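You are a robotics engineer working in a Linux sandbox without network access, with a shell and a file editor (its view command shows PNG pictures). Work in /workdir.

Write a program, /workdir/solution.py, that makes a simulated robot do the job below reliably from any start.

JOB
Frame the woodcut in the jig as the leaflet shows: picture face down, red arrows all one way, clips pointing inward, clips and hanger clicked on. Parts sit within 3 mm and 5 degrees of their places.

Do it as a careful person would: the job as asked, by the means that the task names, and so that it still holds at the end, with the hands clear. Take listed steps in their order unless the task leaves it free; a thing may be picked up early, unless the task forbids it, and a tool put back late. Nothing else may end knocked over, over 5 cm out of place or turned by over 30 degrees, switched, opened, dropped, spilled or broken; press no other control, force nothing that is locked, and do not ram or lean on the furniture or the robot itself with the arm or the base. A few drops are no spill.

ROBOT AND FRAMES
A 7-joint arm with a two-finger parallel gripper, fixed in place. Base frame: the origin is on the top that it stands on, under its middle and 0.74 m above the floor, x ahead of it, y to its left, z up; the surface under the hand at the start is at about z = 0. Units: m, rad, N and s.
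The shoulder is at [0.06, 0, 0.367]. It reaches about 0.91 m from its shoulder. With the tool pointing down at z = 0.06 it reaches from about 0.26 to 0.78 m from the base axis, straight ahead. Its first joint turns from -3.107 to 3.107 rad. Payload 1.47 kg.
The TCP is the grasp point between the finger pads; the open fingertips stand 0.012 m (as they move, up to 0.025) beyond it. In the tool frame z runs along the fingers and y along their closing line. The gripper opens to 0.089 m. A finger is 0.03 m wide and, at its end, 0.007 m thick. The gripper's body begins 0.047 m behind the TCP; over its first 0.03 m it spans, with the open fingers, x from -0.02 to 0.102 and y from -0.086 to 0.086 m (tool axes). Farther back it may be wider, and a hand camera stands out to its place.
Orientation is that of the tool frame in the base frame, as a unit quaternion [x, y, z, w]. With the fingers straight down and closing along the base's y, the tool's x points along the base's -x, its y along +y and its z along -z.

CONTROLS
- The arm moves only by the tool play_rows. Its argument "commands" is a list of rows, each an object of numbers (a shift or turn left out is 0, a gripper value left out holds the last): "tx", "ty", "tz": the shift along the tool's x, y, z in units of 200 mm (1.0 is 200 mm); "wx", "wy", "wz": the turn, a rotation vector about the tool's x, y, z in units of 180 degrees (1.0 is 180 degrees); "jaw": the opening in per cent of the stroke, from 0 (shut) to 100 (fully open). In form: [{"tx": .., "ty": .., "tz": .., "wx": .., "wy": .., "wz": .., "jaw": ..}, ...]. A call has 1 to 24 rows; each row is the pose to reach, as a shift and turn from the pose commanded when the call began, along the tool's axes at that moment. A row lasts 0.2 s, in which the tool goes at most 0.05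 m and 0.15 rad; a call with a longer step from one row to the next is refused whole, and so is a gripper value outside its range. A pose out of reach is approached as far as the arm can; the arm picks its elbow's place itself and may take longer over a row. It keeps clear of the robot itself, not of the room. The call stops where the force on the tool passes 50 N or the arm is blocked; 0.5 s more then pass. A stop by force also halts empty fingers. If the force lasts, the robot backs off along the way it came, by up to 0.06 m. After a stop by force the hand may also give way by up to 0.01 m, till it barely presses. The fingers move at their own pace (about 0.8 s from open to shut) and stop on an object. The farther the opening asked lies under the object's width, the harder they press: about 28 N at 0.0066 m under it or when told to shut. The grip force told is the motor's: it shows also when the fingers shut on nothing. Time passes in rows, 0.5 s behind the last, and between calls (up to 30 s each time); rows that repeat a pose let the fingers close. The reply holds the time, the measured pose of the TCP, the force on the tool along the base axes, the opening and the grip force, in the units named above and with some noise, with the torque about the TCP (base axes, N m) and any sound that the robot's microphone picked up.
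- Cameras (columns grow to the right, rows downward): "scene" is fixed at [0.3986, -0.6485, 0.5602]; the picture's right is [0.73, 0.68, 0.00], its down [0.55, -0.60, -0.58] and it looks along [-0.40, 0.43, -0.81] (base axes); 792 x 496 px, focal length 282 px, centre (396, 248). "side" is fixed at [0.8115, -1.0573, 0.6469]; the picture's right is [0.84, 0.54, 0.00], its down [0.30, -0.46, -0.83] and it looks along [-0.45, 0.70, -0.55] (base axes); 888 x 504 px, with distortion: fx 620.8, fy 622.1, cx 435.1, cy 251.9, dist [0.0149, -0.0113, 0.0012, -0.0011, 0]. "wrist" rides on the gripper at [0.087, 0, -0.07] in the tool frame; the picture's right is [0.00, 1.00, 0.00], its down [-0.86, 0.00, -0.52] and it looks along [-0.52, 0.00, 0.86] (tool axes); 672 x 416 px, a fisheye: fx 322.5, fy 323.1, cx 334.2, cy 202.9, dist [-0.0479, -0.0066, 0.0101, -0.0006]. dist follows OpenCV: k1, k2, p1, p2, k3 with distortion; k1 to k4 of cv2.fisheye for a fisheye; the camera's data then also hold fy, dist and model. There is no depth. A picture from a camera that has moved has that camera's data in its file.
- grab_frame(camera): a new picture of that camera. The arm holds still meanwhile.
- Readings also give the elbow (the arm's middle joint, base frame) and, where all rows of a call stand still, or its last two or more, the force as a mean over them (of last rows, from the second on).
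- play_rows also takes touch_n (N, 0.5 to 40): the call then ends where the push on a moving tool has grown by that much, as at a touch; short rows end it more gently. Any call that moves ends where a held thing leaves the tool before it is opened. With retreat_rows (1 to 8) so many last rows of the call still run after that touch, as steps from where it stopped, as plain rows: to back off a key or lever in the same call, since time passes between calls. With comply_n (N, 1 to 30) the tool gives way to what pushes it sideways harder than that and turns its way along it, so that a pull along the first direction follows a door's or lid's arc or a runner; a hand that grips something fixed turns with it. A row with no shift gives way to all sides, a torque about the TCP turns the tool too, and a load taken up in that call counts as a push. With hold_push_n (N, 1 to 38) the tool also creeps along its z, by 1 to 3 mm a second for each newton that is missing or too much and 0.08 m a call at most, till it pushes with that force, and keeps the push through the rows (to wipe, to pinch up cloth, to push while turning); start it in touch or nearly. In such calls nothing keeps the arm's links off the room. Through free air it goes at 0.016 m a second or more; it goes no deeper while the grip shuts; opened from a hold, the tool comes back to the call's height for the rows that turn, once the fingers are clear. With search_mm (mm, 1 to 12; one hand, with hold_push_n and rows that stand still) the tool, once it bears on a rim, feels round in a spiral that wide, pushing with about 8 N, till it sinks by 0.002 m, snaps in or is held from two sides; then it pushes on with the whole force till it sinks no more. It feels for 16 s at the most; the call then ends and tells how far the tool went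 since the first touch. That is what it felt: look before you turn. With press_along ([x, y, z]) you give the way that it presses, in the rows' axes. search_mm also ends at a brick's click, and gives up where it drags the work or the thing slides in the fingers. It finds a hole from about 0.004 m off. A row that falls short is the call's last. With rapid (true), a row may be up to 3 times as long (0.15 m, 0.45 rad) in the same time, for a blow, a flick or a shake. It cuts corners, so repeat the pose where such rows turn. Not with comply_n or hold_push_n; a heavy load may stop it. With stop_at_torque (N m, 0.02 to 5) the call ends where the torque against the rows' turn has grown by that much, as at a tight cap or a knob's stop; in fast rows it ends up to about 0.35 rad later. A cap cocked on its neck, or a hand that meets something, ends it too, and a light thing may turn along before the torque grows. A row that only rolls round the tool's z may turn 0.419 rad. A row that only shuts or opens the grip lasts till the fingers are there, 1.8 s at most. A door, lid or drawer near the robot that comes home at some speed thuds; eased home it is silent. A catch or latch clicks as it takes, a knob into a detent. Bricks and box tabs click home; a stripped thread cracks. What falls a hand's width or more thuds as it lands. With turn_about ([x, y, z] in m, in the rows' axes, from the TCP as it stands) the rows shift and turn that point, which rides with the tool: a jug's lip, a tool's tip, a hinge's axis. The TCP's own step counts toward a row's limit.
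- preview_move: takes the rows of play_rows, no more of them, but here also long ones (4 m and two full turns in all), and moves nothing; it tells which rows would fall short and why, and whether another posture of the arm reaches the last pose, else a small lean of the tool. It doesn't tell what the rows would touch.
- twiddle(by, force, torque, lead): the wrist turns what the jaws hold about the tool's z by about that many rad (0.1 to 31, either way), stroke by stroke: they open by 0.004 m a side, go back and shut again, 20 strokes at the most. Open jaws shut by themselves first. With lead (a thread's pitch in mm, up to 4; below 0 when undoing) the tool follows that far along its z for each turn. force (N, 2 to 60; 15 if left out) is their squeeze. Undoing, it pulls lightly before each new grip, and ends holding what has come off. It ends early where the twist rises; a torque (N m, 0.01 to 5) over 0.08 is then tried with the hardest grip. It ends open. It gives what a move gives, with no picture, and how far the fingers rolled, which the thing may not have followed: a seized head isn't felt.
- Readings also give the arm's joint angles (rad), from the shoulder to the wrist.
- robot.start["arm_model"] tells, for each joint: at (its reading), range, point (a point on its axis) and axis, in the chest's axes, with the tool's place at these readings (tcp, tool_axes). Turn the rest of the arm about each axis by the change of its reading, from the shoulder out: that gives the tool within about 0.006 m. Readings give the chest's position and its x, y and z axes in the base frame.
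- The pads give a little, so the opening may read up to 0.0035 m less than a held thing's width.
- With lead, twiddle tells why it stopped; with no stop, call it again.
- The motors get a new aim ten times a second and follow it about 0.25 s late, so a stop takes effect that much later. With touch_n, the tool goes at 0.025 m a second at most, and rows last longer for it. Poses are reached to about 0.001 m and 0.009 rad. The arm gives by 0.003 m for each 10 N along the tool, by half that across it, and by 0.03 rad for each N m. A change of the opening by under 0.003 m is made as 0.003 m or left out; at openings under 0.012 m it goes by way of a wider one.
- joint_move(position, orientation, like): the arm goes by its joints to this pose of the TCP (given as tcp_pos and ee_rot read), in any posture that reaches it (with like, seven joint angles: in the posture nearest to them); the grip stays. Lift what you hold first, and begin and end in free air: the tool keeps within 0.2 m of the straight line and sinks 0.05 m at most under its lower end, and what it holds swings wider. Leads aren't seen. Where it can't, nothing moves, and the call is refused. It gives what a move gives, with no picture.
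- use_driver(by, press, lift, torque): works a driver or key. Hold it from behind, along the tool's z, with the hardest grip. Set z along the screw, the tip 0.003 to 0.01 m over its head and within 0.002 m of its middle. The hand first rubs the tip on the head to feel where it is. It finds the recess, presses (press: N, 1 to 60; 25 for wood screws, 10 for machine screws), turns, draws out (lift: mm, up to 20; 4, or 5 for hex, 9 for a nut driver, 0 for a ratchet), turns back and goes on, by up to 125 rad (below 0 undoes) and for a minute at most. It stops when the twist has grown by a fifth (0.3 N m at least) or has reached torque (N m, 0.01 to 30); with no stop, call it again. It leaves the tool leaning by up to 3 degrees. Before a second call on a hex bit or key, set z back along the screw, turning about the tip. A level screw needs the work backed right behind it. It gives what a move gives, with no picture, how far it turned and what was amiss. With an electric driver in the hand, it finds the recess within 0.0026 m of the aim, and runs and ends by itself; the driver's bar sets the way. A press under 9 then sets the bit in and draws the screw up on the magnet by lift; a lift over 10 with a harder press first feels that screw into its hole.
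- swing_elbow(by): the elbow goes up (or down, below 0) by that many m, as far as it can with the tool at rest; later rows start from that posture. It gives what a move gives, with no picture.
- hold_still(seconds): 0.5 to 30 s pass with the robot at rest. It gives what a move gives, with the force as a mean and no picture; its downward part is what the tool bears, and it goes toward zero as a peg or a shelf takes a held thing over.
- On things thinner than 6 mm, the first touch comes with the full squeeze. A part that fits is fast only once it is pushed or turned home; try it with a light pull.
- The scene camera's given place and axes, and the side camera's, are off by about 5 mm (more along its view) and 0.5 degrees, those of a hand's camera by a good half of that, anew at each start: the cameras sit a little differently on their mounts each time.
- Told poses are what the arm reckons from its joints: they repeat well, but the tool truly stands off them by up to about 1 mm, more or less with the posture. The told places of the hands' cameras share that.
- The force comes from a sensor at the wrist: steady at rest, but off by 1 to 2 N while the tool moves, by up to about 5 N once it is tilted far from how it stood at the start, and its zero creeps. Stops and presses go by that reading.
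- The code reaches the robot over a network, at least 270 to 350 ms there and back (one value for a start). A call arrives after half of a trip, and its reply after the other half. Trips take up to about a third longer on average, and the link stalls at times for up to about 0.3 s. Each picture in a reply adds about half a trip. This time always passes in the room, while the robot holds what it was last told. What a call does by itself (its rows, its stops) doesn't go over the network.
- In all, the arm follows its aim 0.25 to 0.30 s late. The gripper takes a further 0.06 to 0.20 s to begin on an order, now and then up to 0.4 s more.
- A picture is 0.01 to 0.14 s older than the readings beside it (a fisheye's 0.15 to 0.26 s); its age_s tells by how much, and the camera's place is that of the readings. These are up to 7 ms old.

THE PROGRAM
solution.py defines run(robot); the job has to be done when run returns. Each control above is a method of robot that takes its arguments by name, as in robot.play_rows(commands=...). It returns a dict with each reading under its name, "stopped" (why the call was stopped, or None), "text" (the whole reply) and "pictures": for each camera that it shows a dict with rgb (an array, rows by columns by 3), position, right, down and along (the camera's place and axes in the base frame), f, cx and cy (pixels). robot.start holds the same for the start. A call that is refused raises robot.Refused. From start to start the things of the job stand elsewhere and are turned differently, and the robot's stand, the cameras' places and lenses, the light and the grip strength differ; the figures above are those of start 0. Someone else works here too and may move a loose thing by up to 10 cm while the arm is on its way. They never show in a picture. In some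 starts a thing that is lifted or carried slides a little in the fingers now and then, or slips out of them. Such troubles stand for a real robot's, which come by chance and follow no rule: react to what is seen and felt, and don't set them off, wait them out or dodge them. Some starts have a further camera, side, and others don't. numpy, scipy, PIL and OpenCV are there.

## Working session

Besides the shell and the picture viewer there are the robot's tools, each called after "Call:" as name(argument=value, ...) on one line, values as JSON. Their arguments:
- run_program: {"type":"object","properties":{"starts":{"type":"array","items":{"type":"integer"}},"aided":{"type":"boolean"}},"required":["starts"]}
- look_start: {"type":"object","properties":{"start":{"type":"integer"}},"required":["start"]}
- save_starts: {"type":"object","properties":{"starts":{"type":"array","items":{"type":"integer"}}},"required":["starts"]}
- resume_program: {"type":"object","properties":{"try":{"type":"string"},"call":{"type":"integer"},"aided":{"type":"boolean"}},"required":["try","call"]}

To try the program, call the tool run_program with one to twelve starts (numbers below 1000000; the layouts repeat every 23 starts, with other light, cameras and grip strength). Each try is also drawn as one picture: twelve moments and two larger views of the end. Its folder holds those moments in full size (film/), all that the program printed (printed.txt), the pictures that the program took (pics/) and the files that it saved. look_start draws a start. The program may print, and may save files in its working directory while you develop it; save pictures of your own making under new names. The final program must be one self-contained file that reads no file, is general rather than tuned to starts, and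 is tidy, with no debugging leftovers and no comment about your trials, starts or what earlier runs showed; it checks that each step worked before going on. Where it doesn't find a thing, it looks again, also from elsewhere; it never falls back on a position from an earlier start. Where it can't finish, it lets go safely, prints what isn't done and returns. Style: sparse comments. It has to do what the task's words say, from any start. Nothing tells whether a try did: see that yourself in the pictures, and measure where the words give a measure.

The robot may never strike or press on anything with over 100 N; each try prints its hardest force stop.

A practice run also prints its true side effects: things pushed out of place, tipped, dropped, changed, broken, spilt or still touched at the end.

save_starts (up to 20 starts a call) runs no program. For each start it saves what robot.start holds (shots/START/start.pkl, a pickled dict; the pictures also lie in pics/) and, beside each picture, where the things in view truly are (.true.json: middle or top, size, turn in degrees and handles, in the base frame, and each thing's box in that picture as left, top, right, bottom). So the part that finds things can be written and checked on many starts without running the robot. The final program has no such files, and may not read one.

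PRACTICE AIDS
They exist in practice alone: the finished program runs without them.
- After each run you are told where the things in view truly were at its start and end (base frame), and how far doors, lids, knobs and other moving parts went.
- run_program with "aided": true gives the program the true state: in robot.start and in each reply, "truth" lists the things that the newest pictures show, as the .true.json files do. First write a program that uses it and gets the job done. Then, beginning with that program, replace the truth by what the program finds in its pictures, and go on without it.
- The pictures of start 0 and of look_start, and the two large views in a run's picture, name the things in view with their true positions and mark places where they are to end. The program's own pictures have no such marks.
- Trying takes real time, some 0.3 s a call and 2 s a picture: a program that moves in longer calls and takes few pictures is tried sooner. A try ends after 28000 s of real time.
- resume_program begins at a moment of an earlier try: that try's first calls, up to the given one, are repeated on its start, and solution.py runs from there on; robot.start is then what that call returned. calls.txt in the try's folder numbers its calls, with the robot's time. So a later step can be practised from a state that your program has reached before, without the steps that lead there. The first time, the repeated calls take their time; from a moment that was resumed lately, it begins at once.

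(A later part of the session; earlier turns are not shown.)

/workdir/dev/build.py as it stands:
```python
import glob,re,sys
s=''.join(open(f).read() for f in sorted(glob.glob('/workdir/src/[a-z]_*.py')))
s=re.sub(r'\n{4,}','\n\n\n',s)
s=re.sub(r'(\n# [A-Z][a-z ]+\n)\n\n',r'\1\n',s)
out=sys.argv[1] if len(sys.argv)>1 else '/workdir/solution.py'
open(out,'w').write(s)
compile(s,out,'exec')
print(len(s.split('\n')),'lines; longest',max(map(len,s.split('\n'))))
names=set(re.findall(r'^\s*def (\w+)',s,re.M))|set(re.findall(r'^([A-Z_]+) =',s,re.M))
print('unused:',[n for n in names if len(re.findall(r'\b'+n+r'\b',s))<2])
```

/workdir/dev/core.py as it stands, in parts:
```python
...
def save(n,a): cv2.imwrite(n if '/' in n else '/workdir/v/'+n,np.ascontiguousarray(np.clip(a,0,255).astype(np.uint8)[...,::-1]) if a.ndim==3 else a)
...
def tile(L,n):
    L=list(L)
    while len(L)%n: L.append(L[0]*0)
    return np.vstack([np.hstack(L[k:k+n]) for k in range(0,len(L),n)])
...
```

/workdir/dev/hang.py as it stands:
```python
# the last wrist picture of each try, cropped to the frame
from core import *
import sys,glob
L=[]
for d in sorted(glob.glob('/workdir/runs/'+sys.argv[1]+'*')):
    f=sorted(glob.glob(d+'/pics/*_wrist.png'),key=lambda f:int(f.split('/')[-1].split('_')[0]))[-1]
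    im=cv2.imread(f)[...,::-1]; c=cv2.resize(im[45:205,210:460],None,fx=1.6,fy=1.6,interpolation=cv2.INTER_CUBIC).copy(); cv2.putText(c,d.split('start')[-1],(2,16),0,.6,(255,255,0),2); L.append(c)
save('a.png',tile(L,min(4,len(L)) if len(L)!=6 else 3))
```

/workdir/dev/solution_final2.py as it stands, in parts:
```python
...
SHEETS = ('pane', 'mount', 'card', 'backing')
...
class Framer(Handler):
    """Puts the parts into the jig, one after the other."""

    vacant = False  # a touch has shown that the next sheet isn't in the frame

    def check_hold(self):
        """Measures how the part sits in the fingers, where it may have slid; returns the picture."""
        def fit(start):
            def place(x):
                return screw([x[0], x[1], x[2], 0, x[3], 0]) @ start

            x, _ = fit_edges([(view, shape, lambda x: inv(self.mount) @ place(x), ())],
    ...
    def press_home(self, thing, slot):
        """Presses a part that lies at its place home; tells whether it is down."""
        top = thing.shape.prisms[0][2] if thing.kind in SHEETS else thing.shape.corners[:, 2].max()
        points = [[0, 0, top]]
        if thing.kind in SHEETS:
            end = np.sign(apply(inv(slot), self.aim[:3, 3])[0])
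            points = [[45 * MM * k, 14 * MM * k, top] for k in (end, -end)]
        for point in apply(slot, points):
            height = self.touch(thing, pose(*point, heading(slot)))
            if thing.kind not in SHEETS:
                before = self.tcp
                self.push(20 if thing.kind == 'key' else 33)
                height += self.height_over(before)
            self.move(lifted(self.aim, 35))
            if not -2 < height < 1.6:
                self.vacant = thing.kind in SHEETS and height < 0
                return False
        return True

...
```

Call:
run_program(starts=[212,213,214,215,216,217])

```text
start 212: the program ran to its end; ended at 1212 s after 626 calls; force stops 0; side effects: none; picture: runs/047_start212/film.png
truly, at the start (base frame, m): long frame rail middle [0.623, 0.008, 0.015], turned 8.0 degrees; long frame rail middle [0.822, -0.188, 0.015], turned 174.0 degrees; short frame rail middle [0.545, 0.183, 0.015], turned -143.0 degrees; short frame rail middle [0.442, -0.022, 0.015], turned -136.0 degrees; dovetail key middle [0.646, -0.162, 0.009], turned -176.0 degrees; dovetail key middle [0.416, 0.078, 0.009], turned 175.0 degrees; dovetail key middle [0.369, 0.128, 0.009], turned 47.0 degrees; dovetail key middle [0.178, 0.162, 0.009], turned -153.0 degrees; acrylic pane middle [0.731, -0.293, 0.014], turned 138.0 degrees; window mount middle [0.671, -0.36, 0.013], turned 138.0 degrees; woodcut card middle [0.611, -0.427, 0.013], turned 138.0 degrees; backing board middle [0.254, -0.028, 0.017], turned 162.0 degrees; frame clip middle [0.473, 0.115, 0.006], turned 137.0 degrees; frame clip middle [0.424, -0.261, 0.006], turned 138.0 degrees; frame clip middle [0.541, 0.068, 0.006], turned 30.0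 degrees; frame clip middle [0.216, 0.202, 0.006], turned -11.0 degrees
truly, at the end (base frame, m): long frame rail middle [0.543, -0.135, 0.024], turned 135.0 degrees; long frame rail middle [0.489, -0.19, 0.024], turned -45.0 degrees; short frame rail middle [0.575, -0.221, 0.024], turned 45.0 degrees; short frame rail middle [0.458, -0.104, 0.024], turned -135.0 degrees; dovetail key middle [0.485, -0.076, 0.028], turned -178.0 degrees; dovetail key middle [0.43, -0.131, 0.028], turned -92.0 degrees; dovetail key middle [0.548, -0.249, 0.028], turned -180.0 degrees; dovetail key middle [0.603, -0.195, 0.028], turned -90.0 degrees; acrylic pane middle [0.517, -0.163, 0.02], turned 135.0 degrees; window mount middle [0.516, -0.164, 0.023], turned 135.0 degrees; woodcut card middle [0.516, -0.164, 0.025], turned -45.0 degrees; backing board middle [0.517, -0.164, 0.031], turned 135.0 degrees; frame clip middle [0.54, -0.138, 0.037], turned 134.0 degrees; frame clip middle [0.492, -0.187, 0.037], turned -45.0 degrees; frame clip middle [0.461, -0.107, 0.037], turned -135.0 degrees; frame clip middle [0.573, -0.218, 0.037], turned 45.0 degrees
The woodcut is framed.

start 213: the program ran to its end; ended at 1218 s after 633 calls; force stops 0; side effects: none; picture: runs/047_start213/film.png
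truly, at the start (base frame, m): long frame rail middle [0.564, -0.127, 0.015], turned -140.0 degrees; long frame rail middle [0.564, -0.567, 0.015], turned -99.0 degrees; short frame rail middle [0.446, -0.307, 0.015], turned 122.0 degrees; short frame rail middle [0.411, -0.202, 0.015], turned 163.0 degrees; dovetail key middle [0.441, -0.506, 0.009], turned 3.0 degrees; dovetail key middle [0.205, -0.451, 0.009], turned 69.0 degrees; dovetail key middle [0.451, -0.057, 0.009], turned -167.0 degrees; dovetail key middle [0.207, -0.204, 0.009], turned -180.0 degrees; acrylic pane middle [0.353, -0.696, 0.014], turned 75.0 degrees; window mount middle [0.266, -0.672, 0.013], turned 75.0 degrees; woodcut card middle [0.18, -0.648, 0.013], turned 75.0 degrees; backing board middle [0.275, -0.138, 0.017], turned 85.0 degrees; frame clip middle [0.409, -0.086, 0.006], turned 106.0 degrees; frame clip middle [0.349, -0.064, 0.006], turned 35.0 degrees; frame clip middle [0.342, 0.018, 0.006], turned -42.0 degrees; frame clip middle [0.146, -0.281, 0.006], turned -59.0 degrees
truly, at the end (base frame, m): long frame rail middle [0.338, -0.38, 0.024], turned 90.0 degrees; long frame rail middle [0.262, -0.38, 0.024], turned -90.0 degrees; short frame rail middle [0.3, -0.463, 0.024], turned 0.0 degrees; short frame rail middle [0.3, -0.297, 0.024], turned 180.0 degrees; dovetail key middle [0.339, -0.463, 0.028], turned -135.0 degrees; dovetail key middle [0.262, -0.296, 0.028], turned 42.0 degrees; dovetail key middle [0.261, -0.463, 0.028], turned 136.0 degrees; dovetail key middle [0.339, -0.296, 0.028], turned -45.0 degrees; acrylic pane middle [0.301, -0.38, 0.02], turned 90.0 degrees; window mount middle [0.301, -0.38, 0.023], turned 90.0 degrees; woodcut card middle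 [0.301, -0.38, 0.025], turned -90.0 degrees; backing board middle [0.301, -0.379, 0.031], turned 90.0 degrees; frame clip middle [0.334, -0.379, 0.037], turned 89.0 degrees; frame clip middle [0.3, -0.301, 0.037], turned 180.0 degrees; frame clip middle [0.266, -0.38, 0.037], turned -90.0 degrees; frame clip middle [0.3, -0.459, 0.037], turned -1.0 degrees
The woodcut is framed.

start 214: the program ran to its end; ended at 1267 s after 652 calls; force stops 0; side effects: none; picture: runs/047_start214/film.png
truly, at the start (base frame, m): long frame rail middle [0.482, -0.262, 0.015], turned -115.0 degrees; long frame rail middle [0.486, -0.604, 0.015], turned 21.0 degrees; short frame rail middle [0.391, -0.359, 0.015], turned 97.0 degrees; short frame rail middle [0.294, -0.219, 0.015], turned 123.0 degrees; dovetail key middle [0.227, -0.035, 0.009], turned -90.0 degrees; dovetail key middle [0.203, -0.64, 0.009], turned -135.0 degrees; dovetail key middle [0.337, -0.469, 0.009], turned -15.0 degrees; dovetail key middle [0.293, -0.37, 0.009], turned -138.0 degrees; acrylic pane middle [0.242, -0.778, 0.014], turned 82.0 degrees; window mount middle [0.153, -0.765, 0.013], turned 82.0 degrees; woodcut card middle [0.064, -0.752, 0.013], turned 82.0 degrees; backing board middle [0.084, -0.238, 0.017], turned 116.0 degrees; frame clip middle [0.206, -0.174, 0.006], turned -26.0 degrees; frame clip middle [0.39, -0.502, 0.006], turned -82.0 degrees; frame clip middle [0.099, -0.367, 0.006], turned -47.0 degrees; frame clip middle [0.28, -0.078, 0.006], turned 123.0 degrees
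truly, at the end (base frame, m): long frame rail middle [0.238, -0.48, 0.024], turned 90.0 degrees; long frame rail middle [0.162, -0.48, 0.024], turned -90.0 degrees; short frame rail middle [0.2, -0.563, 0.024], turned 0.0 degrees; short frame rail middle [0.2, -0.397, 0.024], turned -180.0 degrees; dovetail key middle [0.239, -0.563, 0.028], turned -135.0 degrees; dovetail key middle [0.161, -0.564, 0.028], turned 135.0 degrees; dovetail key middle [0.162, -0.397, 0.028], turned 45.0 degrees; dovetail key middle [0.239, -0.396, 0.028], turned 133.0 degrees; acrylic pane middle [0.2, -0.479, 0.02], turned 90.0 degrees; window mount middle [0.2, -0.479, 0.023], turned 90.0 degrees; woodcut card middle [0.2, -0.479, 0.025], turned -90.0 degrees; backing board middle [0.2, -0.479, 0.031], turned 90.0 degrees; frame clip middle [0.166, -0.48, 0.037], turned -90.0 degrees; frame clip middle [0.234, -0.48, 0.037], turned 90.0 degrees; frame clip middle [0.2, -0.401, 0.037], turned 178.0 degrees; frame clip middle [0.2, -0.559, 0.037], turned -1.0 degrees
the key is not seen as it was; trying again
The woodcut is framed.

start 215: the program ran to its end; ended at 1214 s after 653 calls; force stops 0; side effects: none; picture: runs/047_start215/film.png
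truly, at the start (base frame, m): long frame rail middle [0.605, -0.033, 0.015], turned 128.0 degrees; long frame rail middle [0.676, -0.005, 0.015], turned 128.0 degrees; short frame rail middle [0.529, 0.197, 0.015], turned 143.0 degrees; short frame rail middle [0.421, 0.231, 0.015], turned -142.0 degrees; dovetail key middle [0.345, 0.12, 0.009], turned 134.0 degrees; dovetail key middle [0.606, 0.101, 0.009], turned 149.0 degrees; dovetail key middle [0.215, 0.177, 0.009], turned 11.0 degrees; dovetail key middle [0.302, 0.186, 0.009], turned -104.0 degrees; acrylic pane middle [0.823, -0.183, 0.014], turned 133.0 degrees; window mount middle [0.757, -0.245, 0.013], turned 133.0 degrees; woodcut card middle [0.692, -0.307, 0.013], turned 133.0 degrees; backing board middle [0.273, 0.032, 0.017], turned 135.0 degrees; frame clip middle [0.26, 0.237, 0.006], turned 155.0 degrees; frame clip middle [0.699, 0.061, 0.006], turned -26.0 degrees; frame clip middle [0.478, 0.071, 0.006], turned 162.0 degrees; frame clip middle [0.522, 0.062, 0.006], turned -44.0 degrees
truly, at the end (base frame, m): long frame rail middle [0.543, -0.065, 0.024], turned 135.0 degrees; long frame rail middle [0.489, -0.119, 0.024], turned -45.0 degrees; short frame rail middle [0.575, -0.151, 0.024], turned 45.0 degrees; short frame rail middle [0.457, -0.034, 0.024], turned -135.0 degrees; dovetail key middle [0.548, -0.179, 0.028], turned 2.0 degrees; dovetail key middle [0.484, -0.006, 0.028], turned 180.0 degrees; dovetail key middle [0.43, -0.061, 0.028], turned 89.0 degrees; dovetail key middle [0.603, -0.124, 0.028], turned 90.0 degrees; acrylic pane middle [0.516, -0.091, 0.02], turned -45.0 degrees; window mount middle [0.515, -0.093, 0.023], turned -45.0 degrees; woodcut card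 middle [0.515, -0.092, 0.025], turned -45.0 degrees; backing board middle [0.515, -0.092, 0.031], turned 135.0 degrees; frame clip middle [0.572, -0.148, 0.037], turned 44.0 degrees; frame clip middle [0.54, -0.068, 0.037], turned 135.0 degrees; frame clip middle [0.46, -0.037, 0.037], turned -135.0 degrees; frame clip middle [0.492, -0.116, 0.037], turned -45.0 degrees
the grip on the key failed; trying again
the part has slipped out; trying again
The woodcut is framed.

start 216: the program ran to its end; ended at 1689 s after 851 calls; force stops 0; side effects: none; picture: runs/047_start216/film.png
truly, at the start (base frame, m): long frame rail middle [0.46, -0.254, 0.015], turned 110.0 degrees; long frame rail middle [0.455, -0.68, 0.015], turned 112.0 degrees; short frame rail middle [0.457, -0.459, 0.015], turned 119.0 degrees; short frame rail middle [0.267, 0.085, 0.015], turned 56.0 degrees; dovetail key middle [0.139, -0.296, 0.009], turned 125.0 degrees; dovetail key middle [0.099, -0.192, 0.009], turned 94.0 degrees; dovetail key middle [0.477, -0.045, 0.009], turned -46.0 degrees; dovetail key middle [0.345, -0.175, 0.009], turned -37.0 degrees; acrylic pane middle [0.292, -0.636, 0.014], turned 90.0 degrees; window mount middle [0.202, -0.636, 0.013], turned 90.0 degrees; woodcut card middle [0.112, -0.636, 0.013], turned 90.0 degrees; backing board middle [0.182, -0.068, 0.017], turned 86.0 degrees; frame clip middle [0.206, -0.193, 0.006], turned 100.0 degrees; frame clip middle [0.407, -0.121, 0.006], turned 156.0 degrees; frame clip middle [0.295, -0.057, 0.006], turned -69.0 degrees; frame clip middle [0.546, -0.13, 0.006], turned -7.0 degrees
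truly, at the end (base frame, m): long frame rail middle [0.288, -0.38, 0.024], turned 90.0 degrees; long frame rail middle [0.212, -0.38, 0.024], turned -90.0 degrees; short frame rail middle [0.25, -0.297, 0.024], turned -180.0 degrees; short frame rail middle [0.251, -0.463, 0.024], turned 0.0 degrees; dovetail key middle [0.212, -0.296, 0.028], turned -135.0 degrees; dovetail key middle [0.289, -0.464, 0.028], turned -135.0 degrees; dovetail key middle [0.289, -0.296, 0.028], turned -46.0 degrees; dovetail key middle [0.212, -0.464, 0.028], turned -48.0 degrees; acrylic pane middle [0.25, -0.381, 0.02], turned 90.0 degrees; window mount middle [0.25, -0.38, 0.023], turned 90.0 degrees; woodcut card middle [0.251, -0.38, 0.025], turned -90.0 degrees; backing board middle [0.251, -0.38, 0.031], turned 90.0 degrees; frame clip middle [0.217, -0.38, 0.037], turned -90.0 degrees; frame clip middle [0.25, -0.301, 0.037], turned 180.0 degrees; frame clip middle [0.284, -0.38, 0.037], turned 90.0 degrees; frame clip middle [0.251, -0.459, 0.037], turned 0.0 degrees
the grip on the long rail failed; trying again
the part has slipped out; trying again
the short rail is not seen as it was; trying again
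the part has slipped out; trying again
the part has slipped out; trying again
the part has slipped out; trying again
the part has slipped out; trying again
The woodcut is framed.

start 217: the program ran to its end; ended at 1398 s after 725 calls; force stops 0; side effects: none; picture: runs/047_start217/film.png
truly, at the start (base frame, m): long frame rail middle [0.586, -0.064, 0.015], turned -57.0 degrees; long frame rail middle [0.823, -0.079, 0.015], turned -16.0 degrees; short frame rail middle [0.417, 0.071, 0.015], turned -107.0 degrees; short frame rail middle [0.487, 0.181, 0.015], turned 24.0 degrees; dovetail key middle [0.345, -0.095, 0.009], turned 34.0 degrees; dovetail key middle [0.352, 0.142, 0.009], turned 100.0 degrees; dovetail key middle [0.352, 0.198, 0.009], turned -101.0 degrees; dovetail key middle [0.416, -0.254, 0.009], turned 31.0 degrees; acrylic pane middle [0.762, -0.286, 0.014], turned 124.0 degrees; window mount middle [0.687, -0.336, 0.013], turned 124.0 degrees; woodcut card middle [0.613, -0.386, 0.013], turned 124.0 degrees; backing board middle [0.241, -0.006, 0.017], turned 116.0 degrees; frame clip middle [0.711, -0.169, 0.006], turned 106.0 degrees; frame clip middle [0.612, 0.026, 0.006], turned -49.0 degrees; frame clip middle [0.302, 0.104, 0.006], turned 106.0 degrees; frame clip middle [0.353, -0.18, 0.006], turned -72.0 degrees
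truly, at the end (base frame, m): long frame rail middle [0.544, -0.136, 0.024], turned 135.0 degrees; long frame rail middle [0.489, -0.19, 0.024], turned -45.0 degrees; short frame rail middle [0.575, -0.222, 0.024], turned 45.0 degrees; short frame rail middle [0.458, -0.104, 0.024], turned -135.0 degrees; dovetail key middle [0.603, -0.194, 0.028], turned 90.0 degrees; dovetail key middle [0.485, -0.076, 0.028], turned 0.0 degrees; dovetail key middle [0.43, -0.131, 0.028], turned -93.0 degrees; dovetail key middle [0.548, -0.249, 0.028], turned 0.0 degrees; acrylic pane middle [0.516, -0.163, 0.02], turned 135.0 degrees; window mount middle [0.515, -0.163, 0.023], turned 135.0 degrees; woodcut card middle [0.515, -0.163, 0.025], turned -45.0 degrees; backing board middle [0.516, -0.163, 0.031], turned 135.0 degrees; frame clip middle [0.572, -0.219, 0.037], turned 44.0 degrees; frame clip middle [0.461, -0.107, 0.037], turned -135.0 degrees; frame clip middle [0.541, -0.139, 0.037], turned 135.0 degrees; frame clip middle [0.492, -0.187, 0.037], turned -45.0 degrees
the part has slipped out; trying again
the grip on the short rail failed; trying again
the part has slipped out; trying again
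the part has slipped out; trying again
the part has slipped out; trying again
The woodcut is framed.
```

```bash
cd /workdir/dev; python hang.py 047
```

```text
(no output)
```

View /workdir/v/a.png

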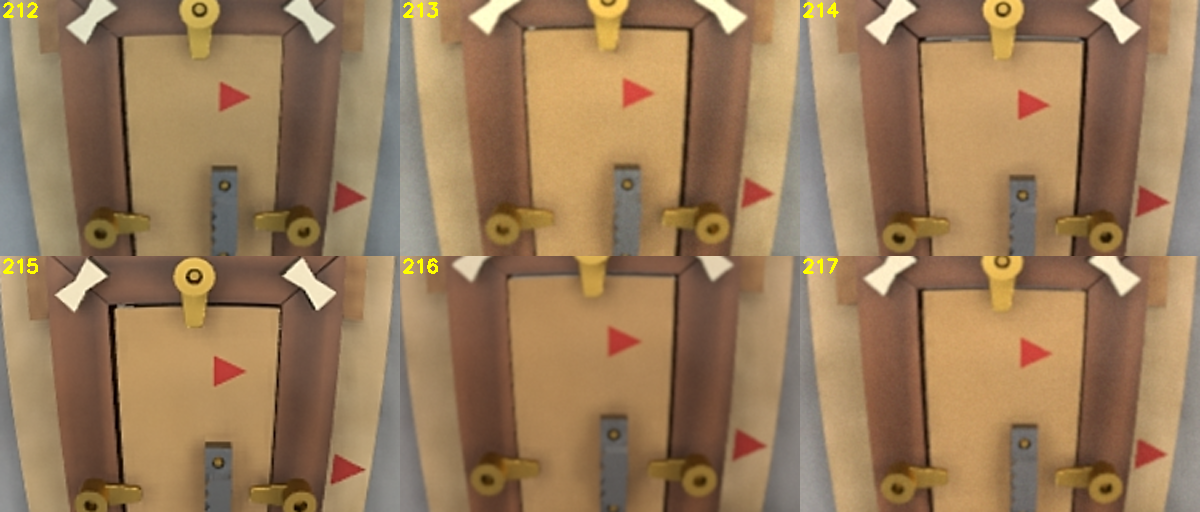

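Call:
run_program(starts=[218,219,220,221,222,223])

```text
start 218: the program ran to its end; ended at 1379 s after 701 calls; force stops 0; side effects: none; picture: runs/048_start218/film.png
truly, at the start (base frame, m): long frame rail middle [0.45, -0.45, 0.015], turned -145.0 degrees; long frame rail middle [0.497, -0.671, 0.015], turned -74.0 degrees; short frame rail middle [0.399, -0.293, 0.015], turned -169.0 degrees; short frame rail middle [0.318, -0.014, 0.015], turned 31.0 degrees; dovetail key middle [0.396, -0.173, 0.009], turned -176.0 degrees; dovetail key middle [0.122, -0.39, 0.009], turned -9.0 degrees; dovetail key middle [0.313, -0.14, 0.009], turned -58.0 degrees; dovetail key middle [0.276, -0.088, 0.009], turned 158.0 degrees; acrylic pane middle [0.338, -0.703, 0.014], turned 104.0 degrees; window mount middle [0.251, -0.725, 0.013], turned 104.0 degrees; woodcut card middle [0.164, -0.748, 0.013], turned 104.0 degrees; backing board middle [0.185, -0.138, 0.017], turned 78.0 degrees; frame clip middle [0.099, -0.317, 0.006], turned 132.0 degrees; frame clip middle [0.294, -0.188, 0.006], turned 90.0 degrees; frame clip middle [0.461, -0.074, 0.006], turned -137.0 degrees; frame clip middle [0.499, -0.179, 0.006], turned -5.0 degrees
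truly, at the end (base frame, m): long frame rail middle [0.288, -0.43, 0.024], turned 90.0 degrees; long frame rail middle [0.212, -0.43, 0.024], turned -90.0 degrees; short frame rail middle [0.25, -0.347, 0.024], turned 180.0 degrees; short frame rail middle [0.25, -0.513, 0.024], turned 0.0 degrees; dovetail key middle [0.289, -0.347, 0.028], turned -45.0 degrees; dovetail key middle [0.212, -0.346, 0.028], turned -135.0 degrees; dovetail key middle [0.289, -0.514, 0.028], turned -134.0 degrees; dovetail key middle [0.211, -0.514, 0.028], turned -45.0 degrees; acrylic pane middle [0.25, -0.43, 0.02], turned -90.0 degrees; window mount middle [0.25, -0.43, 0.023], turned -91.0 degrees; woodcut card middle [0.25, -0.43, 0.025], turned -91.0 degrees; backing board middle [0.249, -0.43, 0.031], turned 89.0 degrees; frame clip middle [0.216, -0.43, 0.037], turned -90.0 degrees; frame clip middle [0.284, -0.43, 0.037], turned 90.0 degrees; frame clip middle [0.25, -0.351, 0.037], turned -179.0 degrees; frame clip middle [0.25, -0.509, 0.037], turned 1.0 degrees
there is no free way; trying again
the part has slipped out; trying again
the part has slipped out; trying again
The woodcut is framed.

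start 219: the program ran to its end; ended at 1360 s after 682 calls; force stops 0; side effects: none; picture: runs/048_start219/film.png
truly, at the start (base frame, m): long frame rail middle [0.492, -0.419, 0.015], turned -22.0 degrees; long frame rail middle [0.492, -0.65, 0.015], turned -97.0 degrees; short frame rail middle [0.459, -0.181, 0.015], turned -23.0 degrees; short frame rail middle [0.558, -0.04, 0.015], turned -86.0 degrees; dovetail key middle [0.511, -0.09, 0.009], turned 147.0 degrees; dovetail key middle [0.377, -0.193, 0.009], turned -147.0 degrees; dovetail key middle [0.39, -0.317, 0.009], turned -42.0 degrees; dovetail key middle [0.483, 0.038, 0.009], turned -171.0 degrees; acrylic pane middle [0.344, -0.618, 0.014], turned 92.0 degrees; window mount middle [0.254, -0.621, 0.013], turned 92.0 degrees; woodcut card middle [0.164, -0.625, 0.013], turned 92.0 degrees; backing board middle [0.175, -0.088, 0.017], turned 79.0 degrees; frame clip middle [0.415, -0.519, 0.006], turned 56.0 degrees; frame clip middle [0.385, -0.055, 0.006], turned 168.0 degrees; frame clip middle [0.399, -0.246, 0.006], turned -167.0 degrees; frame clip middle [0.247, -0.159, 0.006], turned -100.0 degrees
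truly, at the end (base frame, m): long frame rail middle [0.338, -0.38, 0.024], turned 90.0 degrees; long frame rail middle [0.262, -0.38, 0.024], turned -90.0 degrees; short frame rail middle [0.3, -0.297, 0.024], turned -180.0 degrees; short frame rail middle [0.3, -0.463, 0.024], turned 0.0 degrees; dovetail key middle [0.261, -0.464, 0.028], turned 133.0 degrees; dovetail key middle [0.338, -0.463, 0.028], turned 46.0 degrees; dovetail key middle [0.261, -0.297, 0.028], turned 44.0 degrees; dovetail key middle [0.339, -0.296, 0.028], turned 133.0 degrees; acrylic pane middle [0.3, -0.38, 0.02], turned -90.0 degrees; window mount middle [0.299, -0.379, 0.023], turned -90.0 degrees; woodcut card middle [0.299, -0.38, 0.025], turned -90.0 degrees; backing board middle [0.299, -0.381, 0.031], turned 90.0 degrees; frame clip middle [0.3, -0.301, 0.037], turned -180.0 degrees; frame clip middle [0.334, -0.38, 0.037], turned 90.0 degrees; frame clip middle [0.3, -0.459, 0.037], turned 0.0 degrees; frame clip middle [0.266, -0.38, 0.037], turned -91.0 degrees
the grip on the key failed; trying again
The woodcut is framed.

start 220: the program ran to its end; ended at 1158 s after 617 calls; force stops 0; side effects: none; picture: runs/048_start220/film.png
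truly, at the start (base frame, m): long frame rail middle [0.598, -0.058, 0.015], turned 138.0 degrees; long frame rail middle [0.859, -0.149, 0.015], turned 168.0 degrees; short frame rail middle [0.623, 0.058, 0.015], turned 86.0 degrees; short frame rail middle [0.557, 0.236, 0.015], turned 15.0 degrees; dovetail key middle [0.512, 0.108, 0.009], turned 75.0 degrees; dovetail key middle [0.398, 0.1, 0.009], turned -6.0 degrees; dovetail key middle [0.419, 0.248, 0.009], turned 21.0 degrees; dovetail key middle [0.402, 0.002, 0.009], turned -131.0 degrees; acrylic pane middle [0.744, -0.298, 0.014], turned 139.0 degrees; window mount middle [0.685, -0.366, 0.013], turned 139.0 degrees; woodcut card middle [0.627, -0.434, 0.013], turned 139.0 degrees; backing board middle [0.245, -0.05, 0.017], turned 106.0 degrees; frame clip middle [0.46, -0.02, 0.006], turned -158.0 degrees; frame clip middle [0.382, -0.034, 0.006], turned 73.0 degrees; frame clip middle [0.365, -0.114, 0.006], turned -41.0 degrees; frame clip middle [0.274, 0.16, 0.006], turned 168.0 degrees
truly, at the end (base frame, m): long frame rail middle [0.544, -0.136, 0.024], turned 135.0 degrees; long frame rail middle [0.49, -0.19, 0.024], turned -45.0 degrees; short frame rail middle [0.576, -0.221, 0.024], turned 45.0 degrees; short frame rail middle [0.458, -0.104, 0.024], turned -135.0 degrees; dovetail key middle [0.485, -0.076, 0.028], turned 0.0 degrees; dovetail key middle [0.43, -0.131, 0.028], turned 90.0 degrees; dovetail key middle [0.549, -0.249, 0.028], turned -178.0 degrees; dovetail key middle [0.603, -0.194, 0.028], turned -90.0 degrees; acrylic pane middle [0.516, -0.163, 0.02], turned -45.0 degrees; window mount middle [0.518, -0.162, 0.023], turned -45.0 degrees; woodcut card middle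 [0.518, -0.162, 0.025], turned -45.0 degrees; backing board middle [0.518, -0.162, 0.031], turned 135.0 degrees; frame clip middle [0.541, -0.139, 0.037], turned 135.0 degrees; frame clip middle [0.493, -0.187, 0.037], turned -46.0 degrees; frame clip middle [0.461, -0.107, 0.037], turned -136.0 degrees; frame clip middle [0.573, -0.218, 0.037], turned 44.0 degrees
The woodcut is framed.

start 221: the program ran to its end; ended at 1224 s after 639 calls; force stops 0; side effects: none; picture: runs/048_start221/film.png
truly, at the start (base frame, m): long frame rail middle [0.6, -0.112, 0.015], turned 134.0 degrees; long frame rail middle [0.744, -0.018, 0.015], turned 80.0 degrees; short frame rail middle [0.605, 0.133, 0.015], turned 25.0 degrees; short frame rail middle [0.38, 0.096, 0.015], turned 114.0 degrees; dovetail key middle [0.196, 0.11, 0.009], turned 132.0 degrees; dovetail key middle [0.503, 0.03, 0.009], turned -152.0 degrees; dovetail key middle [0.537, 0.21, 0.009], turned -121.0 degrees; dovetail key middle [0.384, -0.246, 0.009], turned 103.0 degrees; acrylic pane middle [0.702, -0.285, 0.014], turned 136.0 degrees; window mount middle [0.64, -0.35, 0.013], turned 136.0 degrees; woodcut card middle [0.578, -0.415, 0.013], turned 136.0 degrees; backing board middle [0.244, -0.026, 0.017], turned 97.0 degrees; frame clip middle [0.401, 0.223, 0.006], turned 71.0 degrees; frame clip middle [0.612, 0.049, 0.006], turned 99.0 degrees; frame clip middle [0.382, -0.01, 0.006], turned 137.0 degrees; frame clip middle [0.54, 0.05, 0.006], turned -142.0 degrees
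truly, at the end (base frame, m): long frame rail middle [0.543, -0.135, 0.024], turned 135.0 degrees; long frame rail middle [0.489, -0.19, 0.024], turned -45.0 degrees; short frame rail middle [0.458, -0.104, 0.024], turned -135.0 degrees; short frame rail middle [0.575, -0.221, 0.024], turned 45.0 degrees; dovetail key middle [0.603, -0.194, 0.028], turned 90.0 degrees; dovetail key middle [0.548, -0.249, 0.028], turned 0.0 degrees; dovetail key middle [0.43, -0.131, 0.028], turned -91.0 degrees; dovetail key middle [0.484, -0.076, 0.028], turned -179.0 degrees; acrylic pane middle [0.516, -0.163, 0.02], turned -44.0 degrees; window mount middle [0.515, -0.163, 0.023], turned 135.0 degrees; woodcut card middle [0.515, -0.163, 0.025], turned -45.0 degrees; backing board middle [0.516, -0.163, 0.031], turned 135.0 degrees; frame clip middle [0.572, -0.218, 0.037], turned 45.0 degrees; frame clip middle [0.461, -0.107, 0.037], turned -135.0 degrees; frame clip middle [0.54, -0.138, 0.037], turned 134.0 degrees; frame clip middle [0.492, -0.187, 0.037], turned -46.0 degrees
the part has slipped out; trying again
The woodcut is framed.

start 222: the program ran to its end; ended at 1212 s after 617 calls; force stops 0; side effects: none; picture: runs/048_start222/film.png
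truly, at the start (base frame, m): long frame rail middle [0.616, 0.005, 0.015], turned -36.0 degrees; long frame rail middle [0.852, -0.146, 0.015], turned 101.0 degrees; short frame rail middle [0.745, 0.022, 0.015], turned -75.0 degrees; short frame rail middle [0.558, 0.178, 0.015], turned -144.0 degrees; dovetail key middle [0.427, 0.185, 0.009], turned -18.0 degrees; dovetail key middle [0.375, -0.171, 0.009], turned -55.0 degrees; dovetail key middle [0.2, 0.208, 0.009], turned -103.0 degrees; dovetail key middle [0.389, 0.291, 0.009], turned 56.0 degrees; acrylic pane middle [0.736, -0.235, 0.014], turned 130.0 degrees; window mount middle [0.667, -0.293, 0.013], turned 130.0 degrees; woodcut card middle [0.597, -0.35, 0.013], turned 130.0 degrees; backing board middle [0.309, 0.108, 0.017], turned 105.0 degrees; frame clip middle [0.424, -0.133, 0.006], turned -140.0 degrees; frame clip middle [0.487, 0.299, 0.006], turned -131.0 degrees; frame clip middle [0.358, 0.338, 0.006], turned -152.0 degrees; frame clip middle [0.437, -0.186, 0.006], turned 11.0 degrees
truly, at the end (base frame, m): long frame rail middle [0.543, -0.065, 0.024], turned 135.0 degrees; long frame rail middle [0.49, -0.119, 0.024], turned -45.0 degrees; short frame rail middle [0.458, -0.033, 0.024], turned -135.0 degrees; short frame rail middle [0.575, -0.151, 0.024], turned 45.0 degrees; dovetail key middle [0.485, -0.005, 0.028], turned 1.0 degrees; dovetail key middle [0.603, -0.124, 0.028], turned -89.0 degrees; dovetail key middle [0.43, -0.061, 0.028], turned -90.0 degrees; dovetail key middle [0.549, -0.179, 0.028], turned 0.0 degrees; acrylic pane middle [0.517, -0.092, 0.02], turned -45.0 degrees; window mount middle [0.517, -0.092, 0.023], turned -45.0 degrees; woodcut card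 middle [0.517, -0.093, 0.025], turned -45.0 degrees; backing board middle [0.518, -0.092, 0.031], turned 135.0 degrees; frame clip middle [0.54, -0.068, 0.037], turned 136.0 degrees; frame clip middle [0.493, -0.116, 0.037], turned -45.0 degrees; frame clip middle [0.572, -0.148, 0.037], turned 45.0 degrees; frame clip middle [0.461, -0.036, 0.037], turned -135.0 degrees
The woodcut is framed.

start 223: the program ran to its end; ended at 2069 s after 1066 calls; force stops 0; side effects: none; picture: runs/048_start223/film.png
truly, at the start (base frame, m): long frame rail middle [0.42, -0.445, 0.015], turned -141.0 degrees; long frame rail middle [0.525, -0.568, 0.015], turned 12.0 degrees; short frame rail middle [0.264, -0.266, 0.015], turned 31.0 degrees; short frame rail middle [0.438, -0.016, 0.015], turned -26.0 degrees; dovetail key middle [0.144, -0.118, 0.009], turned 110.0 degrees; dovetail key middle [0.474, -0.23, 0.009], turned -167.0 degrees; dovetail key middle [0.323, -0.077, 0.009], turned -42.0 degrees; dovetail key middle [0.345, -0.254, 0.009], turned 33.0 degrees; acrylic pane middle [0.317, -0.677, 0.014], turned 86.0 degrees; window mount middle [0.228, -0.67, 0.013], turned 86.0 degrees; woodcut card middle [0.138, -0.663, 0.013], turned 86.0 degrees; backing board middle [0.205, -0.122, 0.017], turned 88.0 degrees; frame clip middle [0.103, -0.54, 0.006], turned 84.0 degrees; frame clip middle [0.341, -0.137, 0.006], turned -127.0 degrees; frame clip middle [0.442, -0.343, 0.006], turned 75.0 degrees; frame clip middle [0.393, -0.162, 0.006], turned 140.0 degrees
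truly, at the end (base frame, m): long frame rail middle [0.288, -0.43, 0.024], turned 90.0 degrees; long frame rail middle [0.212, -0.43, 0.024], turned -90.0 degrees; short frame rail middle [0.25, -0.347, 0.024], turned 180.0 degrees; short frame rail middle [0.251, -0.513, 0.024], turned 0.0 degrees; dovetail key middle [0.211, -0.513, 0.028], turned -44.0 degrees; dovetail key middle [0.212, -0.346, 0.028], turned -136.0 degrees; dovetail key middle [0.289, -0.514, 0.028], turned 45.0 degrees; dovetail key middle [0.289, -0.347, 0.028], turned -45.0 degrees; acrylic pane middle [0.25, -0.429, 0.02], turned -90.0 degrees; window mount middle [0.249, -0.429, 0.023], turned -90.0 degrees; woodcut card middle [0.251, -0.429, 0.025], turned -90.0 degrees; backing board middle [0.25, -0.43, 0.031], turned 90.0 degrees; frame clip middle [0.216, -0.43, 0.037], turned -90.0 degrees; frame clip middle [0.25, -0.351, 0.037], turned 180.0 degrees; frame clip middle [0.284, -0.43, 0.037], turned 90.0 degrees; frame clip middle [0.251, -0.509, 0.037], turned 0.0 degrees
the part has slipped out; trying again
the part has slipped out; trying again
the part has slipped out; trying again
the key is not seen as it was; trying again
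the part has slipped out; trying again
the mount does not sit right; trying again
a mount was not found; trying again
The woodcut is framed.
```

```bash
cd /workdir/dev; python hang.py 048; cmp ../solution.py solution_final2.py && echo same; grep -c "slipped" ../runs/04[78]_*/printed.txt
```

```text
same
../runs/047_start212/printed.txt:0
../runs/047_start213/printed.txt:0
../runs/047_start214/printed.txt:0
../runs/047_start215/printed.txt:1
../runs/047_start216/printed.txt:5
../runs/047_start217/printed.txt:4
../runs/048_start218/printed.txt:2
../runs/048_start219/printed.txt:0
../runs/048_start220/printed.txt:0
../runs/048_start221/printed.txt:1
../runs/048_start222/printed.txt:0
../runs/048_start223/printed.txt:4
```

View /workdir/v/a.png

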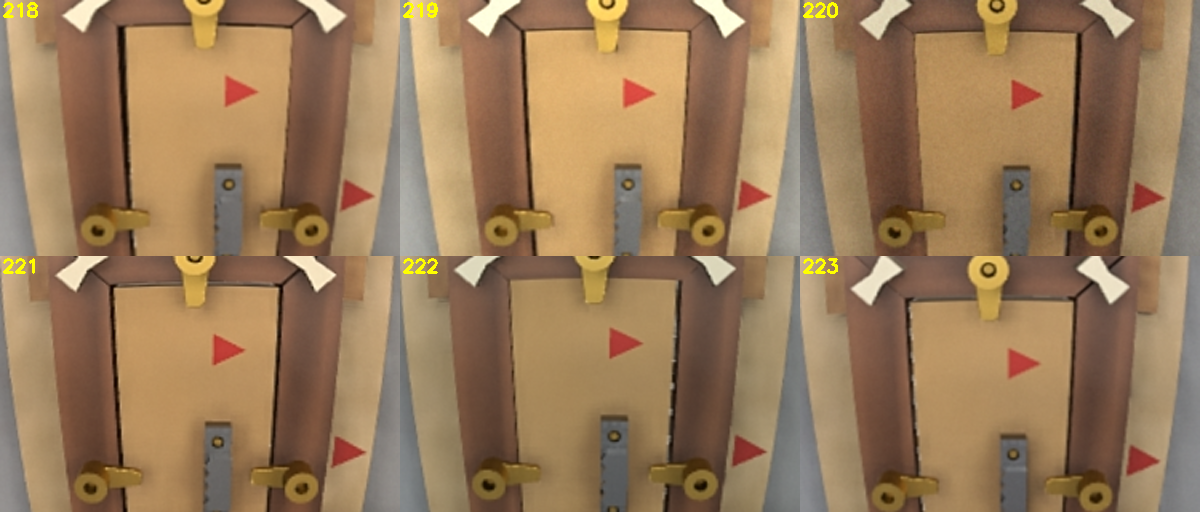

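```bash
cd /workdir/dev; python - <<'E'
from core import *
import glob
F=sorted(glob.glob('/workdir/runs/048_start223/pics/*_wrist.png'),key=lambda f:int(f.split('/')[-1].split('_')[0]))
F=[f for f in F if 520<int(f.split('/')[-1].split('_')[0])<900]; L=[]
for f in F[::max(1,len(F)//18)][:18]:
    im=cv2.imread(f)[...,::-1]; c=cv2.resize(im[:340,90:580],None,fx=.45,fy=.45,interpolation=cv2.INTER_AREA).copy(); cv2.putText(c,f.split('/')[-1][:3],(2,16),0,.5,(255,255,0),1); L.append(c)
save('a.png',tile(L,6))
E
```

```text
(no output)
```

View /workdir/v/a.png

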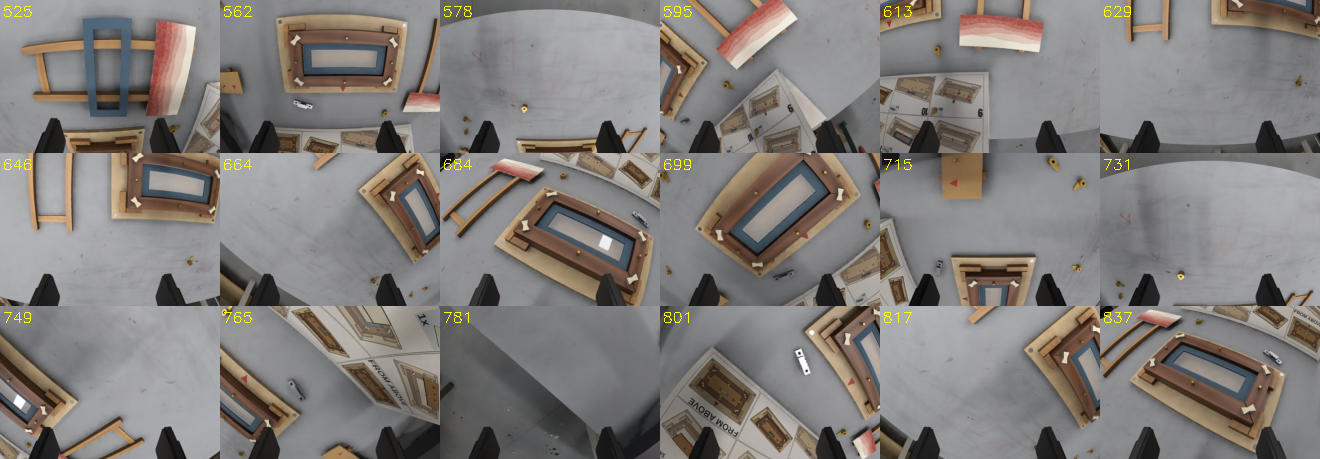

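```bash
cd /workdir; python - <<'E'
p='src/i_job.py'; s=open(p).read()
for a,b in (("self.vacant = thing.kind in SHEETS and height < 0","self.vacant = thing.kind == 'pane' and height < 0"),
            ("# a touch has shown that the next sheet isn't in the frame","# a touch has shown that the frame, which may look glazed, is empty")):
    assert s.count(a)==1; s=s.replace(a,b)
open(p,'w').write(s)
E
python dev/build.py; cp solution.py dev/solution_final3.py; python -c "import solution"; diff dev/solution_final2.py solution.py
```

```text
1993 lines; longest 130
unused: ['run']
1692c1692
<     vacant = False  # a touch has shown that the next sheet isn't in the frame
---
>     vacant = False  # a touch has shown that the frame, which may look glazed, is empty
1860c1860
<                 self.vacant = thing.kind in SHEETS and height < 0
---
>                 self.vacant = thing.kind == 'pane' and height < 0
```

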